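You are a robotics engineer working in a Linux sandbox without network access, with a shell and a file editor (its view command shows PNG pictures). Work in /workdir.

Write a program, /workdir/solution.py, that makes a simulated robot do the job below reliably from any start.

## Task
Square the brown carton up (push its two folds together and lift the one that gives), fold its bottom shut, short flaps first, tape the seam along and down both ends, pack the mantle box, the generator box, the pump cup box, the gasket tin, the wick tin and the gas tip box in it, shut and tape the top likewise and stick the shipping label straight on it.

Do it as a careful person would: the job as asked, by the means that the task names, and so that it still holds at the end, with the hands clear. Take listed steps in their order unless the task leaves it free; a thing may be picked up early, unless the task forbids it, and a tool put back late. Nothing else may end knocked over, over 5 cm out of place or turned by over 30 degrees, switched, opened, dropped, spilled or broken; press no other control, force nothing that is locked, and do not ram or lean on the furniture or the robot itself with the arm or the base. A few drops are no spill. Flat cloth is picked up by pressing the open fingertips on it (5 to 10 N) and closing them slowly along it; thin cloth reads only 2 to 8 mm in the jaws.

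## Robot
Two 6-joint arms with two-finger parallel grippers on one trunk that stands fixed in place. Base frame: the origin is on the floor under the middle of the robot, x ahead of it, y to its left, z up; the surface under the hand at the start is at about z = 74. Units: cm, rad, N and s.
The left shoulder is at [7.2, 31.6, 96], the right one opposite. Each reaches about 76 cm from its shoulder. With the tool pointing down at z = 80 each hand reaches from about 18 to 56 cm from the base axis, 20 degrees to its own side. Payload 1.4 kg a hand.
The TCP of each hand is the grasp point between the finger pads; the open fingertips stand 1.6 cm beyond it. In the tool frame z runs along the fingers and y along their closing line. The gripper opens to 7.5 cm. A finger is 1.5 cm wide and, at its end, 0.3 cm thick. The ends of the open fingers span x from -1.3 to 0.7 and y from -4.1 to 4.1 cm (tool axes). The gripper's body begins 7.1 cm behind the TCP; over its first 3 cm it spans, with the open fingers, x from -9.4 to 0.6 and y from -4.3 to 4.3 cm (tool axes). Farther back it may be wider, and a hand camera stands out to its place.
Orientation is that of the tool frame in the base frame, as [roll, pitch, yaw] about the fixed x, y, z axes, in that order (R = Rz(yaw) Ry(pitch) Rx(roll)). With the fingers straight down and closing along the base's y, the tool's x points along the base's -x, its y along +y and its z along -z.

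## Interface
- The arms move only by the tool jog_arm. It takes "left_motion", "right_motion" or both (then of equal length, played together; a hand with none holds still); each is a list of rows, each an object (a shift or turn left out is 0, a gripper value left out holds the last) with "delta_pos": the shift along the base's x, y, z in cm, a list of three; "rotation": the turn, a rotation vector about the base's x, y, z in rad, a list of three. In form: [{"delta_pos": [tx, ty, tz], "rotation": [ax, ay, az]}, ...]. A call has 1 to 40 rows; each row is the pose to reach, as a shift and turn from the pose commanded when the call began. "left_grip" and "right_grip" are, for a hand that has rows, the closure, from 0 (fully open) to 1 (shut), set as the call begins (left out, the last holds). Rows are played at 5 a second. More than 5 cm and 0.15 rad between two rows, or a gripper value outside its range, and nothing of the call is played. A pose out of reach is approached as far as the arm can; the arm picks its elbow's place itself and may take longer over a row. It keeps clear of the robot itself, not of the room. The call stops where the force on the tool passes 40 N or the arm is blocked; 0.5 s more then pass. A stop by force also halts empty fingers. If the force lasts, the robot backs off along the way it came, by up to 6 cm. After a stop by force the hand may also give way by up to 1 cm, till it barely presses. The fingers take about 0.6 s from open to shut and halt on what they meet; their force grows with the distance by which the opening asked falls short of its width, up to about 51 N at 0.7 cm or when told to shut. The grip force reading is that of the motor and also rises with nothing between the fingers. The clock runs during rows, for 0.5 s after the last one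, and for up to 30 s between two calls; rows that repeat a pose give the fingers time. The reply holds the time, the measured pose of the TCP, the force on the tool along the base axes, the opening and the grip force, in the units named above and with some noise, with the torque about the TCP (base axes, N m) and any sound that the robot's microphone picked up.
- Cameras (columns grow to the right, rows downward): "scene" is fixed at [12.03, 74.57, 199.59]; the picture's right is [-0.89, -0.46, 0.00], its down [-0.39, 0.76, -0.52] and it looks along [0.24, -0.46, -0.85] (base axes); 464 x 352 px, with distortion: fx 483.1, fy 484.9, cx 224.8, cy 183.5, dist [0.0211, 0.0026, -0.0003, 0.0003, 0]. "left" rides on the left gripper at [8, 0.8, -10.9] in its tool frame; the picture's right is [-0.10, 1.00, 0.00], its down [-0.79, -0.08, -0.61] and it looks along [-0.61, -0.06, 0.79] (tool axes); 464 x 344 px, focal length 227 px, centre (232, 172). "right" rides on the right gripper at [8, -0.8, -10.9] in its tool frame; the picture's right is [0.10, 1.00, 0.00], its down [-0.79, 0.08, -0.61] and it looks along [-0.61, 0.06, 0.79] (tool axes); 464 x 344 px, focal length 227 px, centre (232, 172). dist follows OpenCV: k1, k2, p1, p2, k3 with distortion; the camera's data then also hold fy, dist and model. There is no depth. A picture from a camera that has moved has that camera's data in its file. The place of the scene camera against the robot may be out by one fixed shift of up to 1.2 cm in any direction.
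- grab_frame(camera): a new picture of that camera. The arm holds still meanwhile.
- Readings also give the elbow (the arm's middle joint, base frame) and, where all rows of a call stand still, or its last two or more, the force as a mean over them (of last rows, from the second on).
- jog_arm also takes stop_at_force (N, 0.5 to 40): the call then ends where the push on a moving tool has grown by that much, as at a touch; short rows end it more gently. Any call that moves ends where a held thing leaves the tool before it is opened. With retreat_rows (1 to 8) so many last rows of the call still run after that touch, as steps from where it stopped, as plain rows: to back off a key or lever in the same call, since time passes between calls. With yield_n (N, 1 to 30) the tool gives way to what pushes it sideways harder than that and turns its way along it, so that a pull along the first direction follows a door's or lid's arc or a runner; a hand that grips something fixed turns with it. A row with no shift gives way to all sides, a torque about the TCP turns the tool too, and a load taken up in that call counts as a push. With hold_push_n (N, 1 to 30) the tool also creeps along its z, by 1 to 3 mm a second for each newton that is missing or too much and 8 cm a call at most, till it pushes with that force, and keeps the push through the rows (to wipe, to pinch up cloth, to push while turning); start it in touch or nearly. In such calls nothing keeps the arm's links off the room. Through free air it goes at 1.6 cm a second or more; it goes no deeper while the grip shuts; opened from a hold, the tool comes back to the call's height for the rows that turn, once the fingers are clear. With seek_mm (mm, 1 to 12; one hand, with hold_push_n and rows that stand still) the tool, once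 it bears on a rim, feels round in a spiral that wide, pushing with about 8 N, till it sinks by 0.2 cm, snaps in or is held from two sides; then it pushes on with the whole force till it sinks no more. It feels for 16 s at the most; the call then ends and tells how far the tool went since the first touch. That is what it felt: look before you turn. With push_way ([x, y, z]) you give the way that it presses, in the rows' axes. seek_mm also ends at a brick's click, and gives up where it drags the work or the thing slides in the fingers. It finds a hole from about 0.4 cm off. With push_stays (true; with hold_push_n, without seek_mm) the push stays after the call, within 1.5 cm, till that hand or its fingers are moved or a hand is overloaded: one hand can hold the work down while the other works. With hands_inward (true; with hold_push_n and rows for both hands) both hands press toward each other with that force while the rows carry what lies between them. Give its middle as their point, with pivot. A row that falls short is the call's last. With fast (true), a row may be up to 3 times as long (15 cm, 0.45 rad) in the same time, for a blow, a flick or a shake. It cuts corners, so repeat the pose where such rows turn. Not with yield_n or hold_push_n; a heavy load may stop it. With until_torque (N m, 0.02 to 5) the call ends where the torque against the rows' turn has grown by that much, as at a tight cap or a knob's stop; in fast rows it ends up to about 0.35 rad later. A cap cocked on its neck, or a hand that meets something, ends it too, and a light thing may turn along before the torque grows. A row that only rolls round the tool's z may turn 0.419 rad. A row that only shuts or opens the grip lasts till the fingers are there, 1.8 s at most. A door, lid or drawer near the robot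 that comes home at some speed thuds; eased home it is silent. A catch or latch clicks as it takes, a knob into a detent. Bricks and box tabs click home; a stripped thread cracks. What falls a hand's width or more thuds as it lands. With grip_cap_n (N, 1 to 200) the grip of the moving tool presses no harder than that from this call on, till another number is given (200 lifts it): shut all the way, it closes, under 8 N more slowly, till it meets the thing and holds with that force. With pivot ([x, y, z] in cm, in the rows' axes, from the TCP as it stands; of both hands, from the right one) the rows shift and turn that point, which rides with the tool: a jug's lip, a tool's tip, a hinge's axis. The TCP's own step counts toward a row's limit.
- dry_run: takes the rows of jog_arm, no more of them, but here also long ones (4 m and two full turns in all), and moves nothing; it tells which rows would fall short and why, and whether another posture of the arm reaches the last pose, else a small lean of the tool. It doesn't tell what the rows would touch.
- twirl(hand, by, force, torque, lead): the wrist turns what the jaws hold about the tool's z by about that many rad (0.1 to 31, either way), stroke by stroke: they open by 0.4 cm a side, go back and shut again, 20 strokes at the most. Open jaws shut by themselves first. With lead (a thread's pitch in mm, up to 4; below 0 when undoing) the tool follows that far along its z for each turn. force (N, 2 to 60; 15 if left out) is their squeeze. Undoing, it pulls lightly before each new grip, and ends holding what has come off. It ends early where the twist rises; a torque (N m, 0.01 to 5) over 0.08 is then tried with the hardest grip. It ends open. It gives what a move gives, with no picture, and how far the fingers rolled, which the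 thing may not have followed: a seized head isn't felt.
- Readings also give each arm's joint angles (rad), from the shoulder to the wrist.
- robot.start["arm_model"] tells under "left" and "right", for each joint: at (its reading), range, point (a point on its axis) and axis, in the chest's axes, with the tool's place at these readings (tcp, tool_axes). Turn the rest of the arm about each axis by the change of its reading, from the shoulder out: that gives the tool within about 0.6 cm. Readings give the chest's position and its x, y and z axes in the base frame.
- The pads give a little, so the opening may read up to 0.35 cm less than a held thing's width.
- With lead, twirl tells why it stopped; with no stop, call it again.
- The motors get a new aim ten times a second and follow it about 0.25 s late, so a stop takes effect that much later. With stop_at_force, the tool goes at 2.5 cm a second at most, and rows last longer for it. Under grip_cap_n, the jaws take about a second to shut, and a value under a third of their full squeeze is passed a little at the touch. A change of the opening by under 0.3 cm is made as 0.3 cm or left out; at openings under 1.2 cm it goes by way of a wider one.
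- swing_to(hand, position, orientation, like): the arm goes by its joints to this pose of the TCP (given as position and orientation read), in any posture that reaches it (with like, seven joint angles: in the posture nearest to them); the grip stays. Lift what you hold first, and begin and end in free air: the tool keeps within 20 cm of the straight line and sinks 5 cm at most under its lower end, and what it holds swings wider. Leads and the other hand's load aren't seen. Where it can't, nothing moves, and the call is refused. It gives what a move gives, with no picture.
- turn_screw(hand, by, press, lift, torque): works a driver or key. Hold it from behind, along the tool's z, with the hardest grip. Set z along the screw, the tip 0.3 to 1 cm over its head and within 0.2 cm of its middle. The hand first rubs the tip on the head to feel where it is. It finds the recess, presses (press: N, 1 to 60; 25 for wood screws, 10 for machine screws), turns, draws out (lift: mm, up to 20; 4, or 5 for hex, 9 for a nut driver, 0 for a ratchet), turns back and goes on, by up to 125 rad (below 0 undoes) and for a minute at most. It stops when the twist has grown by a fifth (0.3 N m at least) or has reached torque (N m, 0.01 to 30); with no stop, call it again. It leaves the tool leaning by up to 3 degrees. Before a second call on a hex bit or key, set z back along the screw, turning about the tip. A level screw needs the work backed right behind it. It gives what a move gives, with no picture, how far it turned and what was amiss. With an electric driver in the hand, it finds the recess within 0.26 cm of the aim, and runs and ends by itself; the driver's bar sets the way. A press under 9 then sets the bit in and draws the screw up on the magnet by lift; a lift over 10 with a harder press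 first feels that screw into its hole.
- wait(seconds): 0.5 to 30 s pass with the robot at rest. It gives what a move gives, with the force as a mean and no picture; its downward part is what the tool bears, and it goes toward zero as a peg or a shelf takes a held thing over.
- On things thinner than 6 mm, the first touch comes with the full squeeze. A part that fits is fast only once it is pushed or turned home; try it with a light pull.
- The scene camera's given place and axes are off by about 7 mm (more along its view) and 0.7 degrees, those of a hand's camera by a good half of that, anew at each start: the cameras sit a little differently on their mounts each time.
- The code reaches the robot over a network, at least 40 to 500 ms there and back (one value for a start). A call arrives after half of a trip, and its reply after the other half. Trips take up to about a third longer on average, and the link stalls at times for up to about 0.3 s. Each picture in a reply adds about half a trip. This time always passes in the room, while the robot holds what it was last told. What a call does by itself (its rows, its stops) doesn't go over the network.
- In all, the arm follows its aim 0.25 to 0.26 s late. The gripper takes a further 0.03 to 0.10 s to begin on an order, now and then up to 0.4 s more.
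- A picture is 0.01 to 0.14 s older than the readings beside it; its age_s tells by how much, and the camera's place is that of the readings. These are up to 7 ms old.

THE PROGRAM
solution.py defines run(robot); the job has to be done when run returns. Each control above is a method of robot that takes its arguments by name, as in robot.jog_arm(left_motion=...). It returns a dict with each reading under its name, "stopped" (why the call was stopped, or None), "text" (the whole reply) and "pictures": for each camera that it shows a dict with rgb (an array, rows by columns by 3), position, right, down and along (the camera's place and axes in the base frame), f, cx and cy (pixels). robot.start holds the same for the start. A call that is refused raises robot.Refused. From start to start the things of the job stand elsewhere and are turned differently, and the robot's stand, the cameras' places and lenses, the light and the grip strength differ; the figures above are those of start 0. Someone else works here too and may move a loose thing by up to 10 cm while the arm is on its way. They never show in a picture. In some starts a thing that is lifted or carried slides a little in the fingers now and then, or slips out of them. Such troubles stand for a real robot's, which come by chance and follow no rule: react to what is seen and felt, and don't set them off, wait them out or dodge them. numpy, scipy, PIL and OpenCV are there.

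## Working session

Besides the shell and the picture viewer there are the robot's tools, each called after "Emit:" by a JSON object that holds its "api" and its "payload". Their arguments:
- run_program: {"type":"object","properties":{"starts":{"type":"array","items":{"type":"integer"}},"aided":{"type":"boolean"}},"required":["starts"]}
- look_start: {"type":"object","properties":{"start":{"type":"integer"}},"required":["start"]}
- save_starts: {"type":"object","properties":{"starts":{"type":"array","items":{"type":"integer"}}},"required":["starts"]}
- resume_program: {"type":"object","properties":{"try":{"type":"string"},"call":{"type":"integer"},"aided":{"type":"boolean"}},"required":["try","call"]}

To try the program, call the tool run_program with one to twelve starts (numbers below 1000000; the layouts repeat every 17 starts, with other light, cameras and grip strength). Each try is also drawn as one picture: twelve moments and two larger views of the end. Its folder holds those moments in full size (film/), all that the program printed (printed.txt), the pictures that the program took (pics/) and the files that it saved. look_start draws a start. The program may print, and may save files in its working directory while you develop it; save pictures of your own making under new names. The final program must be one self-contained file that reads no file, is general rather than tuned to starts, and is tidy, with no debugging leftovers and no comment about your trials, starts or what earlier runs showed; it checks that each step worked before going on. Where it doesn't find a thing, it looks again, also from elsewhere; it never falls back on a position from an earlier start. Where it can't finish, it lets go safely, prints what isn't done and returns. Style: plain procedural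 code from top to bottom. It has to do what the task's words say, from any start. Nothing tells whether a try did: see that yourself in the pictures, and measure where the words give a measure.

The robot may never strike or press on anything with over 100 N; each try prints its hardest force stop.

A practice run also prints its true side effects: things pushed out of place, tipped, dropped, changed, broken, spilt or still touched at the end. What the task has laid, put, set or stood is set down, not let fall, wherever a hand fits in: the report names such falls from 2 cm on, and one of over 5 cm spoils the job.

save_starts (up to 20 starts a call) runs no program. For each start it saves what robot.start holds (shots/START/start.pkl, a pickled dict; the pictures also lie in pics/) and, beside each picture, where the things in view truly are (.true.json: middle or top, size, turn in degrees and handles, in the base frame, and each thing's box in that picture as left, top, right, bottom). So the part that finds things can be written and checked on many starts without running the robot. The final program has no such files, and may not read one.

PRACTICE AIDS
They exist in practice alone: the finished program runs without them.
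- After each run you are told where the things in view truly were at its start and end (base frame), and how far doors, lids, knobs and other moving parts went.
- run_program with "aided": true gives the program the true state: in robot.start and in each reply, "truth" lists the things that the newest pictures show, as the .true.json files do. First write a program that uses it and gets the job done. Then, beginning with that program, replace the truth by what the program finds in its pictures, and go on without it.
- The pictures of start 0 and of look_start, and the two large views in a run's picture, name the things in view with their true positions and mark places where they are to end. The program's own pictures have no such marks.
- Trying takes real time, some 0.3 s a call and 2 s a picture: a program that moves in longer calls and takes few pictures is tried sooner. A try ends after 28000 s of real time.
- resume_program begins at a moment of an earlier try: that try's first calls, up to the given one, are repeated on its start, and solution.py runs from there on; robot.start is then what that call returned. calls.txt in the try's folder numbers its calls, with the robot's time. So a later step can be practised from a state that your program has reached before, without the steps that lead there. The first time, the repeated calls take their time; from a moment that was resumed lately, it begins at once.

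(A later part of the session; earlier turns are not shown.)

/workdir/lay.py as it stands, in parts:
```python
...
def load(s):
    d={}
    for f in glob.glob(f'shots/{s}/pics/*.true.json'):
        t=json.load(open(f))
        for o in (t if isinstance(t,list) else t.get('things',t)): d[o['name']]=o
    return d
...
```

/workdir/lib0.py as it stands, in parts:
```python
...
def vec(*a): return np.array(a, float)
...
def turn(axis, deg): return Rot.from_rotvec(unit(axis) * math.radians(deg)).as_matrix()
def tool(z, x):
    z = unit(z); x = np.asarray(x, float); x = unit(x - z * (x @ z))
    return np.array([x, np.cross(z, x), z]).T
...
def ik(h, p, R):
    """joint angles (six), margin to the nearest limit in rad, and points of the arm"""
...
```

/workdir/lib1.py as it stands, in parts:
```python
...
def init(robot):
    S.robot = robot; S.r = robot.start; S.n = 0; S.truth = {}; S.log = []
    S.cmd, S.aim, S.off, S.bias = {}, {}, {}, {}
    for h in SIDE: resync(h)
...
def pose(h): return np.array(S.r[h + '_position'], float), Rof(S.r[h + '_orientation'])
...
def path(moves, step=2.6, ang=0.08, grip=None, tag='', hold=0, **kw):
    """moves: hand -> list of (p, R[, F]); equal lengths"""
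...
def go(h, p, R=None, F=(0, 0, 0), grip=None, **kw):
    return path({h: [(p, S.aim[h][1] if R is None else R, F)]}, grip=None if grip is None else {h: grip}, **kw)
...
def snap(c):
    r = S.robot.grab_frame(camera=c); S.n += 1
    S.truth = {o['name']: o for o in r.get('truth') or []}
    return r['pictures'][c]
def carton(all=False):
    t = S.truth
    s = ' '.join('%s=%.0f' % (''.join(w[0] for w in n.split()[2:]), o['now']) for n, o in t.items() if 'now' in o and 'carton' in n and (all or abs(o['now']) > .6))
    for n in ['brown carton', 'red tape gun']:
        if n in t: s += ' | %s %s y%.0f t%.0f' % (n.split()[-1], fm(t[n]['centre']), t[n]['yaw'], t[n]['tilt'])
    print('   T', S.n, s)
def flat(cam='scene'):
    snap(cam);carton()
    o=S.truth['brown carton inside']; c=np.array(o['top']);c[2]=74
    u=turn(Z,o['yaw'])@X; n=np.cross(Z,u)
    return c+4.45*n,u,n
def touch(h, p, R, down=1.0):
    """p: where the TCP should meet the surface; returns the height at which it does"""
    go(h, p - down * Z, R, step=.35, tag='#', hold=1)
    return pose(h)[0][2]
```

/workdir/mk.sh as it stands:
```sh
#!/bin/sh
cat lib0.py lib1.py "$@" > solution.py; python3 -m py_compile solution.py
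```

Emit:
{"api": "resume_program", "payload": {"try": "runs/014_start1", "call": 1, "aided": true}}

```text
start 1: the program ran to its end; ended at 38 s after 21 calls; force stops 0; side effects: or carton back is still touched; picture: runs/030_start1/film.png
truly, at the start (base frame, cm): brown carton middle [51.4, 10.1, 74.2], turned -88.0 degrees; mantle box middle [43.4, 39.2, 76.7], turned 67.0 degrees; brown carton inside top [46.9, 9.9, 81.8], turned -88.0 degrees; generator box middle [63.7, 32.1, 76.4], turned 68.0 degrees; pump cup box middle [47.1, 49.1, 76.6], turned 72.0 degrees; gasket tin middle [53.0, 35.1, 76.4], turned 67.0 degrees; wick tin middle [56.9, 45.4, 76.8], turned 72.0 degrees; gas tip box middle [67.6, 42.4, 76.5], turned 72.0 degrees; shipping label middle [54.4, -39.9, 82.7], turned -89.0 degrees; brown carton back bottom flap middle [43.0, -5.2, 75.1], turned to 0.0 degrees (shut 90.0, open 0.0); brown carton front bottom flap middle [42.5, 9.8, 74.2], turned to 0.0 degrees (shut 90.0, open 0.0); brown carton left bottom flap middle [42.8, 13.3, 74.8], turned to 0.0 degrees (shut 90.0, open 0.0); brown carton back wall middle [51.9, -4.9, 75.1], turned to 178.0 degrees (shut 90.0, open 0.0); brown carton left wall middle [51.3, 13.6, 74.8], turned to 2.0 degrees (shut 90.0, open 0.0); brown carton back top flap middle [60.7, -4.7, 75.1], turned to 0.0 degrees (shut 90.0, open 0.0); red tape gun middle [53.5, -24.4, 78.1], turned 1.0 degrees
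truly, at the end (base frame, cm): brown carton middle [51.7, 10.0, 74.2], turned -85.0 degrees; mantle box middle [43.4, 39.2, 76.7], turned 67.0 degrees; brown carton inside top [47.2, 9.6, 81.8], turned -85.0 degrees; generator box middle [63.7, 32.1, 76.4], turned 68.0 degrees; pump cup box middle [47.1, 49.1, 76.6], turned 72.0 degrees; gasket tin middle [53.0, 35.1, 76.4], turned 67.0 degrees; wick tin middle [56.9, 45.4, 76.8], turned 72.0 degrees; gas tip box middle [67.6, 42.4, 76.5], turned 72.0 degrees; shipping label middle [54.4, -39.9, 82.7], turned -89.0 degrees; brown carton back wall middle [52.8, -5.0, 75.1], turned to 178.0 degrees (shut 90.0, open 0.0); brown carton right bottom flap middle [44.7, -9.1, 74.5], turned to 0.8 degrees (shut 90.0, open 0.0); brown carton back bottom flap middle [44.0, -5.7, 75.2], turned to -1.6 degrees (shut 90.0, open 0.0); brown carton front bottom flap middle [42.8, 9.3, 74.2], turned to 0.1 degrees (shut 90.0, open 0.0); brown carton left wall middle [51.4, 13.5, 74.8], turned to 2.0 degrees (shut 90.0, open 0.0); brown carton back top flap middle [61.7, -4.3, 75.1], turned to 0.0 degrees (shut 90.0, open 0.0); brown carton front top flap middle [60.5, 10.7, 74.2], turned to 0.1 degrees (shut 90.0, open 0.0)
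truly, parts that move: brown carton back bottom flap turns from 90 (shut) to 0 (open) degrees: 0 at the start, -14 to 0 on the way, -1.6 at the end; brown carton front bottom flap turns from 90 (shut) to 0 (open) degrees: 0 at the start, 0 to 0.1 on the way, 0.1 at the end; brown carton left bottom flap turns from 90 (shut) to 0 (open) degrees: 0 at the start, 0 to 0 on the way, 0 at the end; brown carton back wall turns from 90 (shut) to 0 (open) degrees: 178 at the start, 178 to 178 on the way, 178 at the end; brown carton left wall turns from 90 (shut) to 0 (open) degrees: 2 at the start, 2 to 2 on the way, 2 at the end; brown carton back top flap turns from 90 (shut) to 0 (open) degrees: 0 at the start, 0 to 0 on the way, 0 at the end; brown carton front top flap turns from 90 (shut) to 0 (open) degrees: 0 at the start, 0 to 0.1 on the way, 0.1 at the end; brown carton right bottom flap turns from 90 (shut) to 0 (open) degrees: 0.9 at the start, 0.8 to 0.9 on the way, 0.8 at the end
   T 1 bw=178 | carton [51.4 10.1 74.2] y-88 t0 | gun [53.5 -24.4 78.1] y1 t0
5  l p[49.6 1.9 76.0] e[-0.6 0.4 -0.4] a[1 1 0] F[-4 3 24] w0.00  
9  r p[38.6 -9.7 75.2] e[-1.3 -0.2 -0.0] a[-1 1 1] F[-15 -2 12] w0.00  
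zr 0.12000000000000455 n0 -12.310382162955234
10  r p[38.5 -9.6 75.4] e[-0.1 -0.0 -0.0] a[-0 0 0] F[-2 -1 -1] w0.00  
11  r p[38.6 -9.8 76.5] e[-0.1 -0.2 -0.2] a[-0 1 0] F[-1 4 -8] w0.00  
   T 12 rbf=1 bbf=-7 bw=178 lw=2 | carton [51.4 10.0 74.2] y-88 t0
13  r p[38.7 -9.8 76.6] e[-0.7 -0.3 -0.6] a[-1 2 1] F[-5 -1 -7] w0.00  
   T 14 rbf=1 bbf=-8 bw=178 lw=2 | carton [51.4 10.0 74.2] y-88 t0
15  r p[39.8 -10.4 77.0] e[-1.4 -0.9 -1.4] a[-2 4 0] F[-9 -1 -8] w0.00  
   T 16 rbf=1 bbf=-10 bw=178 lw=2 | carton [51.5 9.9 74.2] y-86 t0
17  r p[40.2 -10.4 77.5] e[-1.6 -0.9 -1.6] a[-2 4 1] F[-11 0 -3] w0.00  
   T 18 rbf=1 bbf=-14 bw=178 lw=2 | carton [51.6 10.0 74.2] y-85 t0
   T 21 bw=178 rbf=1 bbf=-2 lw=2 | carton [51.7 10.0 74.2] y-85 t0
```

```bash
cd /workdir; cat > an4.py <<'E'
exec(open('lib0.py').read())
for yaw in [-30,-15,0,15,30]:
  print('yaw',yaw)
  for y in [-15,-8,0]:
    row=[]
    for x in [30,34,38,42,46,50]:
        best=0
        for l in range(40,91,1):
            d=turn(Z,yaw)@X
            R=tool(d*math.sin(math.radians(l))-Z*math.cos(math.radians(l)),np.cross(d,Z))
            q,m,_=ik('right',vec(x,y,77.5),R)
            if m>.04: best=l
        row.append(best)
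    print('  y',y,row)
E
python3 an4.py
```

```text
yaw -30
  y -15 [88, 85, 87, 87, 87, 89]
  y -8 [84, 87, 85, 89, 90, 90]
  y 0 [76, 79, 83, 85, 87, 90]
yaw -15
  y -15 [85, 82, 80, 80, 81, 84]
  y -8 [86, 87, 86, 86, 87, 89]
  y 0 [86, 87, 89, 90, 90, 90]
yaw 0
  y -15 [73, 70, 70, 72, 74, 77]
  y -8 [81, 79, 78, 79, 81, 83]
  y 0 [86, 85, 85, 86, 88, 90]
yaw 15
  y -15 [60, 60, 62, 65, 68, 72]
  y -8 [70, 69, 70, 72, 74, 77]
  y 0 [79, 78, 79, 80, 82, 85]
yaw 30
  y -15 [49, 55, 58, 62, 66, 70]
  y -8 [60, 62, 64, 67, 70, 74]
  y 0 [70, 71, 72, 74, 77, 81]
```

```bash
cd /workdir; cat > e4.py <<'E'
def run(robot):
    init(robot)
    c,u,n=flat()
    L=tool(-Z+.3*n+.5*u,-n-.8*u)
    def al(z): return c+3*u+1*n+Z*z-1.5*L[:,2]
    R=tool(-Z+3*n,u)
    dn=R[:,1]*-np.sign(R[2,1])
    def at(nn,z,w=7.5): return c+16*u+nn*n+Z*z-1.6*R[:,2]-(w/2+.3)*dn
    path({'left':[(al(12),L),(al(3),L)]},tag='#',grip={'left':1},step=1.5)
    go('left',al(1),step=.4,tag='#');go('left',al(1),L,-15*Z,step=.4)
    path({'right':[(at(-14.5,10),R),(at(-14.5,2),R)]},tag='a',step=1.5)
    zr=touch('right',at(-14,0),R)-at(0,0)[2]
    go('right',at(-14,zr-.2),tag='#')
    go('right',at(-11,zr-.2),step=.4)
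    n0=(pose('right')[0]-at(0,0))@n
    print('zr',zr,'n0',n0)
    go('right',at(n0+.1,zr+.2),step=.4)
    go('right',at(n0+.3,zr+2),R,1*n+2*Z,step=.4)
    snap('right');carton()
    go('right',at(n0+2.8,zr+1.5),R,4*n+2*Z,step=.4)
    snap('right');carton()
    go('right',at(n0+2.8,zr+2.7,.4),R,4*Z,step=1,grip=1,hold=4)
    snap('right');carton();snap('left')
E
./mk.sh e4.py
```

```text
(no output)
```

Emit:
{"api": "resume_program", "payload": {"try": "runs/014_start1", "call": 1, "aided": true}}

```text
start 1: the program ran to its end; ended at 35 s after 17 calls; force stops 0; side effects: or carton left is still touched; picture: runs/031_start1/film.png
truly, at the start (base frame, cm): brown carton middle [51.4, 10.1, 74.2], turned -88.0 degrees; mantle box middle [43.4, 39.2, 76.7], turned 67.0 degrees; brown carton inside top [46.9, 9.9, 81.8], turned -88.0 degrees; generator box middle [63.7, 32.1, 76.4], turned 68.0 degrees; pump cup box middle [47.1, 49.1, 76.6], turned 72.0 degrees; gasket tin middle [53.0, 35.1, 76.4], turned 67.0 degrees; wick tin middle [56.9, 45.4, 76.8], turned 72.0 degrees; gas tip box middle [67.6, 42.4, 76.5], turned 72.0 degrees; shipping label middle [54.4, -39.9, 82.7], turned -89.0 degrees; brown carton back bottom flap middle [43.0, -5.2, 75.1], turned to 0.0 degrees (shut 90.0, open 0.0); brown carton front bottom flap middle [42.5, 9.8, 74.2], turned to 0.0 degrees (shut 90.0, open 0.0); brown carton left bottom flap middle [42.8, 13.3, 74.8], turned to 0.0 degrees (shut 90.0, open 0.0); brown carton back wall middle [51.9, -4.9, 75.1], turned to 178.0 degrees (shut 90.0, open 0.0); brown carton left wall middle [51.3, 13.6, 74.8], turned to 2.0 degrees (shut 90.0, open 0.0); brown carton back top flap middle [60.7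, -4.7, 75.1], turned to 0.0 degrees (shut 90.0, open 0.0); red tape gun middle [53.5, -24.4, 78.1], turned 1.0 degrees
truly, at the end (base frame, cm): brown carton middle [51.4, 10.0, 74.2], turned -88.0 degrees; mantle box middle [43.4, 39.2, 76.7], turned 67.0 degrees; brown carton inside top [47.0, 9.9, 81.8], turned -88.0 degrees; generator box middle [63.7, 32.1, 76.4], turned 68.0 degrees; pump cup box middle [47.1, 49.1, 76.6], turned 72.0 degrees; gasket tin middle [53.0, 35.1, 76.4], turned 67.0 degrees; wick tin middle [56.9, 45.4, 76.8], turned 72.0 degrees; gas tip box middle [67.6, 42.4, 76.5], turned 72.0 degrees; shipping label middle [54.4, -39.9, 82.7], turned -89.0 degrees; brown carton left wall middle [51.3, 13.6, 74.8], turned to 2.0 degrees (shut 90.0, open 0.0); brown carton back bottom flap middle [43.0, -5.2, 75.1], turned to 0.0 degrees (shut 90.0, open 0.0); brown carton right bottom flap middle [43.5, -8.7, 74.4], turned to -0.0 degrees (shut 90.0, open 0.0); brown carton front top flap middle [60.3, 10.3, 74.2], turned to 0.0 degrees (shut 90.0, open 0.0); brown carton front bottom flap middle [42.5, 9.8, 74.2], turned to 0.0 degrees (shut 90.0, open 0.0); brown carton left top flap middle [59.8, 13.8, 74.8], turned to 0.0 degrees (shut 90.0, open 0.0); brown carton left bottom flap middle [42.8, 13.3, 74.8], turned to 0.0 degrees (shut 90.0, open 0.0)
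truly, parts that move: brown carton back bottom flap turns from 90 (shut) to 0 (open) degrees: 0 at the start, 0 to 0 on the way, 0 at the end; brown carton front bottom flap turns from 90 (shut) to 0 (open) degrees: 0 at the start, 0 to 0 on the way, 0 at the end; brown carton left bottom flap turns from 90 (shut) to 0 (open) degrees: 0 at the start, 0 to 0 on the way, 0 at the end; brown carton back wall turns from 90 (shut) to 0 (open) degrees: 178 at the start, 178 to 178 on the way, 178 at the end; brown carton left wall turns from 90 (shut) to 0 (open) degrees: 2 at the start, 2 to 2 on the way, 2 at the end; brown carton back top flap turns from 90 (shut) to 0 (open) degrees: 0 at the start, 0 to 0 on the way, 0 at the end; brown carton front top flap turns from 90 (shut) to 0 (open) degrees: 0 at the start, 0 to 0 on the way, 0 at the end; brown carton left top flap turns from 90 (shut) to 0 (open) degrees: 0 at the start, 0 to 0 on the way, 0 at the end
   T 1 bw=178 | carton [51.4 10.1 74.2] y-88 t0 | gun [53.5 -24.4 78.1] y1 t0
5  l p[51.6 7.9 76.0] e[-0.4 0.2 -0.3] a[1 1 0] F[-0 2 17] w0.00  
6 a r p[37.1 -6.5 80.9] e[-0.1 -0.0 0.5] a[-0 1 1] F[-3 -2 6] w0.00  right hand out of reach, approached as far as the arm can: row 31 (row 31: the arm would meet the robot's body; short by 0.6 cm and 0.0 rad)
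7 # r p[37.1 -6.5 80.9] e[-0.6 -0.0 3.5] a[-0 1 1] F[-2 -2 3] w0.00  right hand out of reach, approached as far as the arm can: row 1 (row 1: the arm would meet the robot's body; short by 0.6 cm and 0.0 rad)
8 # r p[37.1 -6.5 80.9] e[-0.5 -0.0 0.2] a[0 0 0] F[-1 -2 3] w0.00  right hand out of reach, approached as far as the arm can: row 1 (row 1: the arm would meet the robot's body; short by 0.8 cm and 0.0 rad)
9  r p[37.2 -6.5 80.8] e[-3.5 -0.1 0.1] a[0 0 0] F[-2 -1 3] w0.00  right hand out of reach, approached as far as the arm can: row 1 (row 1: the arm would meet the robot's body; short by 0.5 cm and 0.0 rad)
zr 2.5418682172684726 n0 -14.477875963625513
10  r p[37.3 -6.5 80.8] e[-0.0 -0.0 -0.3] a[-1 0 0] F[0 1 -0] w0.00  
11  r p[37.9 -6.2 83.5] e[0.4 0.3 0.6] a[1 -1 -0] F[1 2 -4] w0.00  
   T 12 lw=2 | carton [51.4 10.0 74.2] y-88 t0
13  r p[41.0 -5.8 83.6] e[1.0 0.5 1.2] a[2 -3 -0] F[-3 -1 2] w0.00  
   T 14 lw=2 | carton [51.4 10.0 74.2] y-88 t0
15  r p[39.4 -6.0 81.5] e[0.5 0.4 1.2] a[2 -3 -1] F[0 0 2] w0.00  
   T 16 lw=2 | carton [51.4 10.0 74.2] y-88 t0
```

```bash
cd /workdir; ls; cat lib0.py lib1.py e4.py
```

```text
__pycache__
an1.py
an2.py
an3.py
an4.py
e1.py
e2.py
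e3.py
e4.py
kin.py
lay.py
lib0.py
lib1.py
mk.sh
mont.py
pics
runs
shots
solution.py
start0
v
import math, pickle
import cv2
import numpy as np
from scipy.spatial.transform import Rotation as Rot
np.set_printoptions(precision=2, suppress=True, linewidth=160)
SIDE = {'left': 1.0, 'right': -1.0}
X, Y, Z = np.eye(3)
TABLE = 74.0
def vec(*a): return np.array(a, float)
def unit(v):
    v = np.asarray(v, float)
    return v / np.linalg.norm(v)
def turn(axis, deg): return Rot.from_rotvec(unit(axis) * math.radians(deg)).as_matrix()
def tool(z, x):
    z = unit(z); x = np.asarray(x, float); x = unit(x - z * (x @ z))
    return np.array([x, np.cross(z, x), z]).T
R0 = np.array([[0, 0, 1.], [0, 1, 0], [-1, 0, 0]])
LO = np.array([-2.58, -1.536, 0.035, -1.536, 0.035, -2.06]); HI = np.array([3.02, 2.06, 3.054, 1.536, 3.107, 2.06])
L1, L2, B2 = 26.4, math.hypot(24.5, 6), math.atan2(6, 24.5)
def wrap(a): return (a + math.pi) % (2 * math.pi) - math.pi
def ik(h, p, R):
    """joint angles (six), margin to the nearest limit in rad, and points of the arm"""
    s = SIDE[h]
    w = p - 16.63 * R[:, 2] - 4.4 * R[:, 0]
    d = w - vec(6, 30 * s, 95.98)
    a1 = math.atan2(d[1], d[0])
    c1, s1 = math.cos(a1), math.sin(a1)
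    M = np.array([[c1, s1, 0], [-s1, c1, 0], [0, 0, 1]]) @ R @ R0.T
    a5 = math.asin(max(-1, min(1, M[1, 0])))
    pit = math.atan2(-M[2, 0], M[0, 0])
    a6 = math.atan2(-M[1, 2], M[1, 1])
    r = math.hypot(d[0], d[1]) - 2 - 7.4 * math.cos(pit); z = d[2] + 7.4 * math.sin(pit)
    D = math.hypot(r, z)
    c = (D * D - L1 * L1 - L2 * L2) / (2 * L1 * L2)
    e = math.acos(max(-1, min(1, c)))
    a2 = math.atan2(r, z) - math.atan2(L2 * math.sin(e), L1 + L2 * math.cos(e))
    a3 = e - (math.pi / 2 - B2)
    a4 = wrap(pit - a2 - a3)
    q = np.array([-s * a1, a2, a3 + math.pi / 2, a4, math.pi / 2 + s * a5, -s * a6])
    m = min((q - LO).min(), (HI - q).min(), (L1 + L2 - D) / 10)
    u = vec(c1, s1, 0); sh = vec(6, 30 * s, 95.98) + 2 * u
    return q, m, np.array([sh, sh + L1 * (u * math.sin(a2) + Z * math.cos(a2)), sh + r * u + z * Z, w])
def Rof(o): return Rot.from_euler('xyz', o).as_matrix()
def rv(A, B): return Rot.from_matrix(B @ A.T).as_rotvec()
def fk(h, q):
    """TCP, tool axes, and each joint's point and axis"""
    s = SIDE[h]
    steps = [(vec(6, 30 * s, 95.98), -s * Z, q[0]), (2 * X, Y, q[1]), (L1 * Z, Y, q[2] - math.pi / 2), (vec(24.5, 0, 6), Y, q[3]),
             (7.4 * X, s * Z, q[4] - math.pi / 2), (0 * X, -s * X, q[5])]
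    p, R, pts, axs = np.zeros(3), np.eye(3), [], []
    for off, ax, a in steps:
        p = p + R @ off; pts.append(p); axs.append(R @ ax)
        R = R @ Rot.from_rotvec(ax * a).as_matrix()
    return p + R @ vec(16.63, 0, -4.4), R @ R0, np.array(pts), np.array(axs)
def jac(h, q):
    p, R, pts, axs = fk(h, q)
    return np.vstack([np.cross(axs, p - pts).T / 100, axs.T])
KP = np.array([80, 80, 80, 10, 10, 10.])
def loaded(h, p, R, F, T=(0, 0, 0)):
    q = ik(h, np.asarray(p, float), R)[0]
    return fk(h, q + jac(h, q).T @ np.r_[F, T] / KP)[:2]
def outward(h, p): return unit((np.asarray(p, float) - vec(6, 30 * SIDE[h], 0)) * [1, 1, 0])
def lean(h, p, R, want=0.12):
    """R, leant away from the shoulder by as little as reaching p takes"""
    ax = np.cross(outward(h, p), Z)
    for a in range(0, 62, 2):
        A = turn(ax, a) @ R
        if ik(h, np.asarray(p, float), A)[1] > want: break
    return A
def project(cam, P):
    d = np.asarray(P, float) - cam['position']
    z = d @ cam['along']; x = d @ cam['right'] / z; y = d @ cam['down'] / z
    if 'dist' in cam:
        k1, k2, p1, p2, k3 = cam['dist']; r2 = x * x + y * y; k = 1 + r2 * (k1 + r2 * (k2 + r2 * k3))
        x, y = x * k + 2 * p1 * x * y + p2 * (r2 + 2 * x * x), y * k + p1 * (r2 + 2 * y * y) + 2 * p2 * x * y
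    return np.stack([cam['cx'] + cam['f'] * x, cam['cy'] + cam.get('fy', cam['f']) * y], -1)
BAND = np.array([4.5, 13, 9, 5, 5, 7]) * 1e-3
class S: pass
def init(robot):
    S.robot = robot; S.r = robot.start; S.n = 0; S.truth = {}; S.log = []
    S.cmd, S.aim, S.off, S.bias = {}, {}, {}, {}
    for h in SIDE: resync(h)
def resync(h):
    S.cmd[h] = pose(h); S.aim[h] = pose(h) + (np.zeros(3),); S.off[h] = np.zeros(6); S.bias[h] = np.zeros(6)
def pose(h): return np.array(S.r[h + '_position'], float), Rof(S.r[h + '_orientation'])
def force(h): return np.array(S.r[h + '_contact_force'], float)
def fm(v, d=1): return '[' + ' '.join('%.*f' % (d, x) for x in v) + ']'
def extra(r):
    return ' | '.join(l[:170] for l in r['text'].split('\n') if not l.startswith(('clock', 'left_', 'right_', 'chest', 'stopped')) and 'joints allow' not in l and 'stops so far' not in l)
def report(tag, hs):
    S.log.append(({k: v for k, v in S.r.items() if k not in ('pictures', 'arm_model')}, dict(S.cmd), dict(S.aim)))
    pickle.dump(S.log, open('log.pkl', 'wb'))
    if tag in ('#', 'fix') and not S.r['stopped'] and not extra(S.r): return
    for h in hs:
        p, R = pose(h)
        print('%d %s %s p%s e%s a%s F%s w%.2f' % (S.n, tag, h[0], fm(p), fm(p - S.aim[h][0]), fm(np.degrees(rv(S.aim[h][1], R)), 0), fm(force(h), 0), S.r[h + '_gripper_width']), *([(S.r['stopped'] or '')[:110], extra(S.r)] if h == hs[-1] else []))
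def path(moves, step=2.6, ang=0.08, grip=None, tag='', hold=0, **kw):
    """moves: hand -> list of (p, R[, F]); equal lengths"""
    hs = list(moves); aims = {h: [] for h in hs}; cur = {h: S.aim[h] for h in hs}
    for k in range(len(moves[hs[0]])):
        nxt = {h: (np.asarray(moves[h][k][0], float), moves[h][k][1], np.asarray(moves[h][k][2], float) if len(moves[h][k]) > 2 else np.zeros(3)) for h in hs}
        n = max(max(np.linalg.norm(nxt[h][0] - cur[h][0]) / step, np.linalg.norm(rv(cur[h][1], nxt[h][1])) / ang, np.linalg.norm(nxt[h][2] - cur[h][2]) / 1.8) for h in hs)
        n = max(1, math.ceil(n))
        for h in hs:
            (p0, A, F0), (p1, B, F1) = cur[h], nxt[h]; w = rv(A, B)
            aims[h] += [(p0 + (p1 - p0) * i / n, Rot.from_rotvec(w * i / n).as_matrix() @ A, F0 + (F1 - F0) * i / n) for i in range(1, n + 1)]
        cur = nxt
    for h in hs: aims[h] += [aims[h][-1]] * hold
    for i in range(0, len(aims[hs[0]]), 40):
        a = dict(kw)
        for h in hs:
            p0, A = S.cmd[h]; q0 = ik(h, *S.aim[h][:2])[0]; rows = []
            for p, R, F in aims[h][i:i + 40]:
                q, m, _ = ik(h, p, R)
                if m < 0: print('  IK!', h, tag, fm(p), fm(q, 2))
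                S.off[h] = np.clip(S.off[h] + 4 * (q - q0), -BAND, BAND); q0 = q
                c = fk(h, np.clip(q + S.off[h] + S.bias[h] + jac(h, q)[:3].T @ F / KP, LO + .005, HI - .005))[:2]
                rows.append({'delta_pos': [float(v) for v in c[0] - p0], 'rotation': [float(v) for v in rv(A, c[1])]})
                S.cmd[h] = c; S.aim[h] = (p, R, F)
            a[h + '_motion'] = rows
            if grip and h in grip: a[h + '_grip'] = grip[h]
        S.r = S.robot.jog_arm(**a); S.n += 1
        report(tag, hs)
        if S.r['stopped'] or 'out of reach' in S.r['text']:
            for h in hs: resync(h)
            return False
    return True
def go(h, p, R=None, F=(0, 0, 0), grip=None, **kw):
    return path({h: [(p, S.aim[h][1] if R is None else R, F)]}, grip=None if grip is None else {h: grip}, **kw)
def grip(h, g, hold=3, **kw): return go(h, *S.aim[h], grip=g, hold=hold, tag='grip', **kw)
def trim(h, tol=0.12, n=2):
    for i in range(n):
        p, R = pose(h)
        if np.linalg.norm(p - S.aim[h][0]) < tol: break
        e = ik(h, *S.aim[h][:2])[0] - ik(h, p, R)[0]
        q = ik(h, *S.cmd[h])[0] - ik(h, p, R)[0]
        new = np.where(np.abs(e) > .002, np.sign(e) * BAND, S.off[h])
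        S.bias[h] += np.where(new * S.off[h] > 0, e, 0); S.off[h] = new
        go(h, *S.aim[h], tag='fix')
def swing(h, p, R):
    q, m, _ = ik(h, np.asarray(p, float), R)
    if m < 0: print('  IK! swing', q)
    S.r = S.robot.swing_to(hand=h, position=[float(v) for v in p], orientation=[float(v) for v in Rot.from_matrix(R).as_euler('xyz')], like=[float(v) for v in np.insert(q, 2, 0)]); S.n += 1
    resync(h); S.cmd[h] = (np.asarray(p, float), R); S.aim[h] = S.cmd[h] + (np.zeros(3),); report('swing', [h])
def snap(c):
    r = S.robot.grab_frame(camera=c); S.n += 1
    S.truth = {o['name']: o for o in r.get('truth') or []}
    return r['pictures'][c]
def carton(all=False):
    t = S.truth
    s = ' '.join('%s=%.0f' % (''.join(w[0] for w in n.split()[2:]), o['now']) for n, o in t.items() if 'now' in o and 'carton' in n and (all or abs(o['now']) > .6))
    for n in ['brown carton', 'red tape gun']:
        if n in t: s += ' | %s %s y%.0f t%.0f' % (n.split()[-1], fm(t[n]['centre']), t[n]['yaw'], t[n]['tilt'])
    print('   T', S.n, s)
def flat(cam='scene'):
    snap(cam);carton()
    o=S.truth['brown carton inside']; c=np.array(o['top']);c[2]=74
    u=turn(Z,o['yaw'])@X; n=np.cross(Z,u)
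    return c+4.45*n,u,n
def touch(h, p, R, down=1.0):
    """p: where the TCP should meet the surface; returns the height at which it does"""
    go(h, p - down * Z, R, step=.35, tag='#', hold=1)
    return pose(h)[0][2]
def run(robot):
    init(robot)
    c,u,n=flat()
    L=tool(-Z+.3*n+.5*u,-n-.8*u)
    def al(z): return c+3*u+1*n+Z*z-1.5*L[:,2]
    R=tool(-Z+3*n,u)
    dn=R[:,1]*-np.sign(R[2,1])
    def at(nn,z,w=7.5): return c+16*u+nn*n+Z*z-1.6*R[:,2]-(w/2+.3)*dn
    path({'left':[(al(12),L),(al(3),L)]},tag='#',grip={'left':1},step=1.5)
    go('left',al(1),step=.4,tag='#');go('left',al(1),L,-15*Z,step=.4)
    path({'right':[(at(-14.5,10),R),(at(-14.5,2),R)]},tag='a',step=1.5)
    zr=touch('right',at(-14,0),R)-at(0,0)[2]
    go('right',at(-14,zr-.2),tag='#')
    go('right',at(-11,zr-.2),step=.4)
    n0=(pose('right')[0]-at(0,0))@n
    print('zr',zr,'n0',n0)
    go('right',at(n0+.1,zr+.2),step=.4)
    go('right',at(n0+.3,zr+2),R,1*n+2*Z,step=.4)
    snap('right');carton()
    go('right',at(n0+2.8,zr+1.5),R,4*n+2*Z,step=.4)
    snap('right');carton()
    go('right',at(n0+2.8,zr+2.7,.4),R,4*Z,step=1,grip=1,hold=4)
    snap('right');carton();snap('left')
```

View /workdir/start0/pics/000_scene.png

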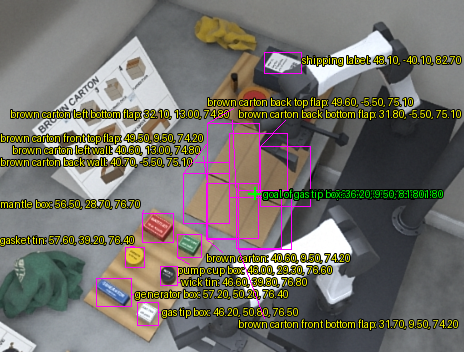

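```bash
cd /workdir; cat lay.py | head -30; python3 -c "
from lay import load
import numpy as np
for s in range(17):
    t=load(s); c=t['brown carton']; g=t.get('red tape gun'); l=t.get('shipping label')
    print(s, np.round(c['centre'][:2],0), round(c['yaw']), 'gun', np.round(g['centre'][:2],0) if g else None, round(g['yaw']) if g else None, 'label', np.round(l['centre'][:2],0) if l else None)
" 2>&1 | tail -17
```

```text
import json,glob,numpy as np,cv2,math
def load(s):
    d={}
    for f in glob.glob(f'shots/{s}/pics/*.true.json'):
        t=json.load(open(f))
        for o in (t if isinstance(t,list) else t.get('things',t)): d[o['name']]=o
    return d
if __name__=='__main__':
  tiles=[]
  for s in range(17):
    d=load(s); im=np.full((215,390,3),255,np.uint8); k=2.7
    P=lambda p:(int(195-p[1]*k),int(215-(p[0]-5)*k))
    def rect(c,sz,yaw,col):
        a=math.radians(yaw);u=np.array([math.cos(a),math.sin(a)]);n=np.array([-u[1],u[0]])
        cv2.polylines(im,[np.array([P(np.array(c[:2])+i*u*sz[0]/2+j*n*sz[1]/2) for i,j in [(-1,-1),(1,-1),(1,1),(-1,1)]])],True,col,1)
    for x in range(10,90,10): cv2.line(im,P((x,-72)),P((x,72)),(230,230,230))
    for y in range(-70,80,10): cv2.line(im,P((5,y)),P((85,y)),(230,230,230) if y else (180,180,180))
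    for n,o in d.items():
        if 'size' in o and 'centre' in o and 'carton' not in n: rect(o['centre'],o['size'],o['yaw'],(0,0,200) if 'gun' in n else (120,60,0))
    o=d.get('brown carton inside')
    if o:
        a=math.radians(o['yaw']);u=np.array([math.cos(a),math.sin(a)]);n=np.array([-u[1],u[0]]);c=np.array(o['top'][:2])+4.45*n
        rect(c+7.5*u,(37,25),o['yaw'],(0,140,200))
    if 'shipping label' in d:
        l=np.array(d['shipping label']['centre'][:2]); rect(l+[.6,8.4],(30,35),-90,(0,150,0))
        if 'red tape gun' not in d: rect(l+[-.5,15.5],(30.7,12.5),0,(150,150,255))
    for y in (30,-30): cv2.circle(im,P((6,y)),int(44*k),(200,200,200))
    cv2.putText(im,str(s),(3,15),0,.6,(0,0,0),2); tiles.append(im)
    print(s,sorted(set(n for n in d if 'carton' not in n))) if s==0 else 0
  tiles.append(tiles[0]*0)
Traceback (most recent call last):
  File "<string>", line 5, in <module>
    t=load(s); c=t['brown carton']; g=t.get('red tape gun'); l=t.get('shipping label')
                 ~^^^^^^^^^^^^^^^^
KeyError: 'brown carton'
0 [41. 10.] -90 gun None None label [ 48. -40.]
1 [51. 10.] -88 gun [ 54. -24.] 1 label [ 54. -40.]
2 [47. -0.] -90 gun None None label [ 51. -52.]
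```

View /workdir/v/lay.png

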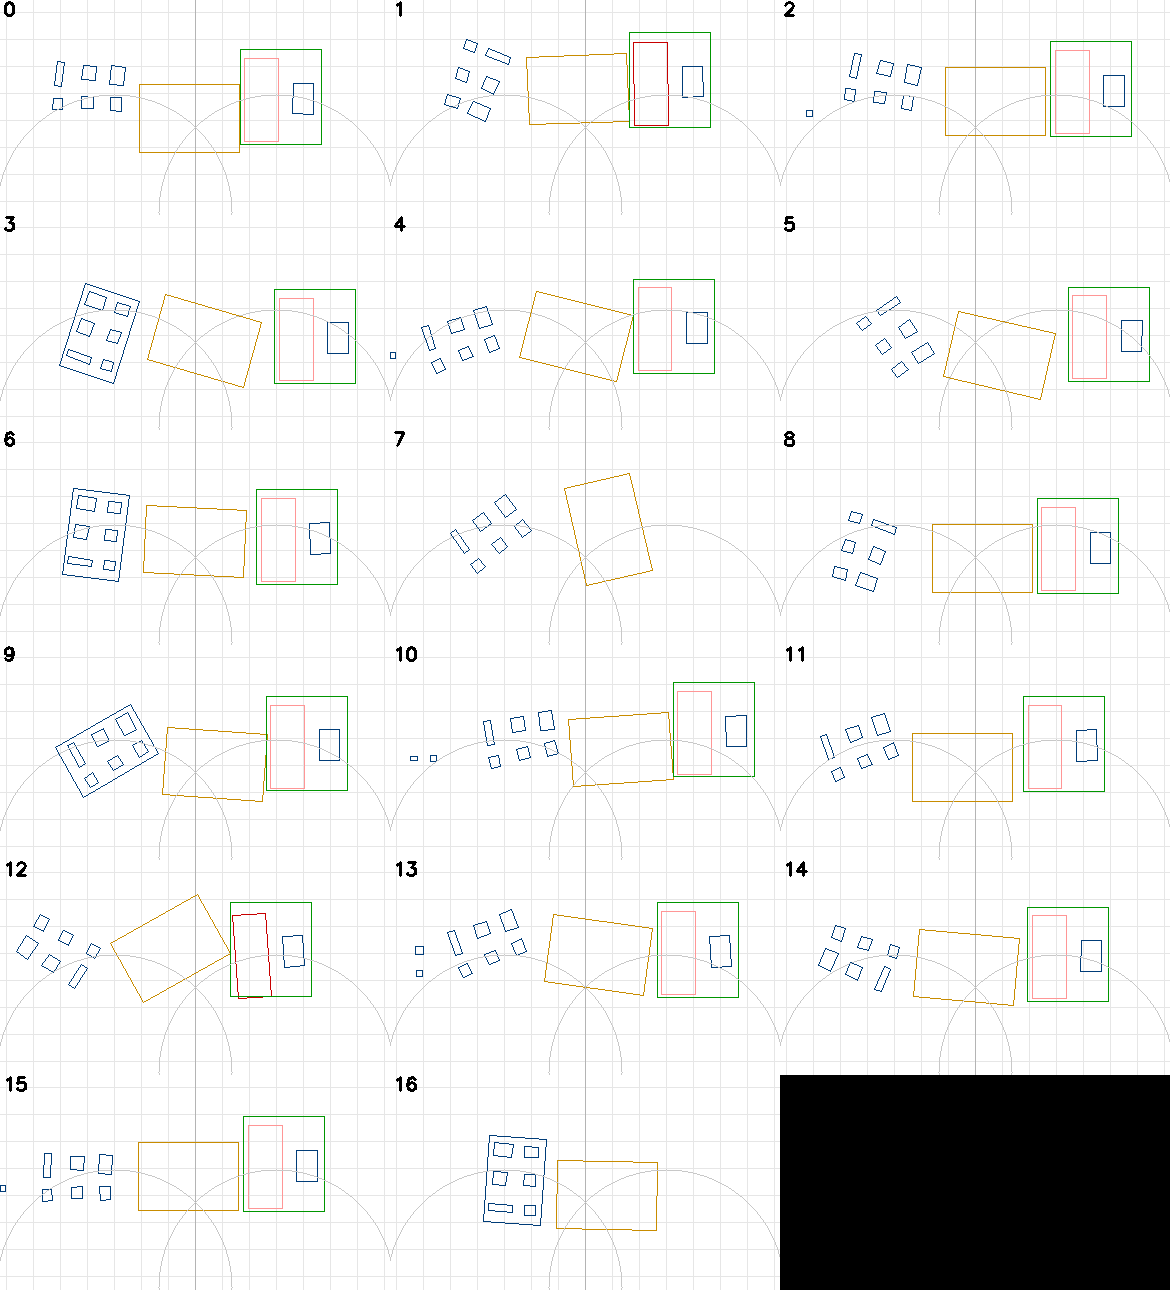

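```bash
cd /workdir; cat > e4.py <<'E'
def run(robot):
    init(robot)
    c,u,n=flat()
    L=tool(-Z+.3*n+.5*u,-n-.8*u)
    def al(z): return c+3*u+1*n+Z*z-1.5*L[:,2]
    b,ps=np.radians([20,35])
    d=n*np.cos(b)-Z*np.sin(b); m=Z*np.cos(b)+n*np.sin(b)
    R=tool(d*np.cos(ps)-u*np.sin(ps),u*np.cos(ps)+d*np.sin(ps))
    def at(nn,z,w=7.5): return c+14*u+nn*n+Z*z-1.6*R[:,2]+(w/2+.3)*m-.5*R[:,0]
    path({'left':[(al(12),L),(al(3),L)]},tag='#',grip={'left':1},step=1.5)
    go('left',al(1),step=.4,tag='#');go('left',al(1),L,-15*Z,step=.4)
    path({'right':[(at(-14,10),R),(at(-14,2),R)]},tag='a',step=1.5)
    zr=touch('right',at(-13.8,0),R)-at(0,0)[2]
    go('right',at(-13.8,zr-.1),tag='#')
    go('right',at(-11,zr-.1),step=.4)
    n0=(pose('right')[0]-at(0,0))@n
    print('zr',zr,'n0',n0)
    snap('right')
    go('right',at(n0+.1,zr+.2),step=.4)
    go('right',at(n0+.3,zr+2),R,1*n+2*Z,step=.4)
    snap('right');carton()
    go('right',at(n0+2.8,zr+1.5),R,4*n+2*Z,step=.4)
    snap('right');carton()
    go('right',at(n0+2.8,zr+2.2,.4),R,4*Z,step=1,grip=1,hold=4)
    snap('right');carton();snap('left')
E
./mk.sh e4.py
```

```text
(no output)
```

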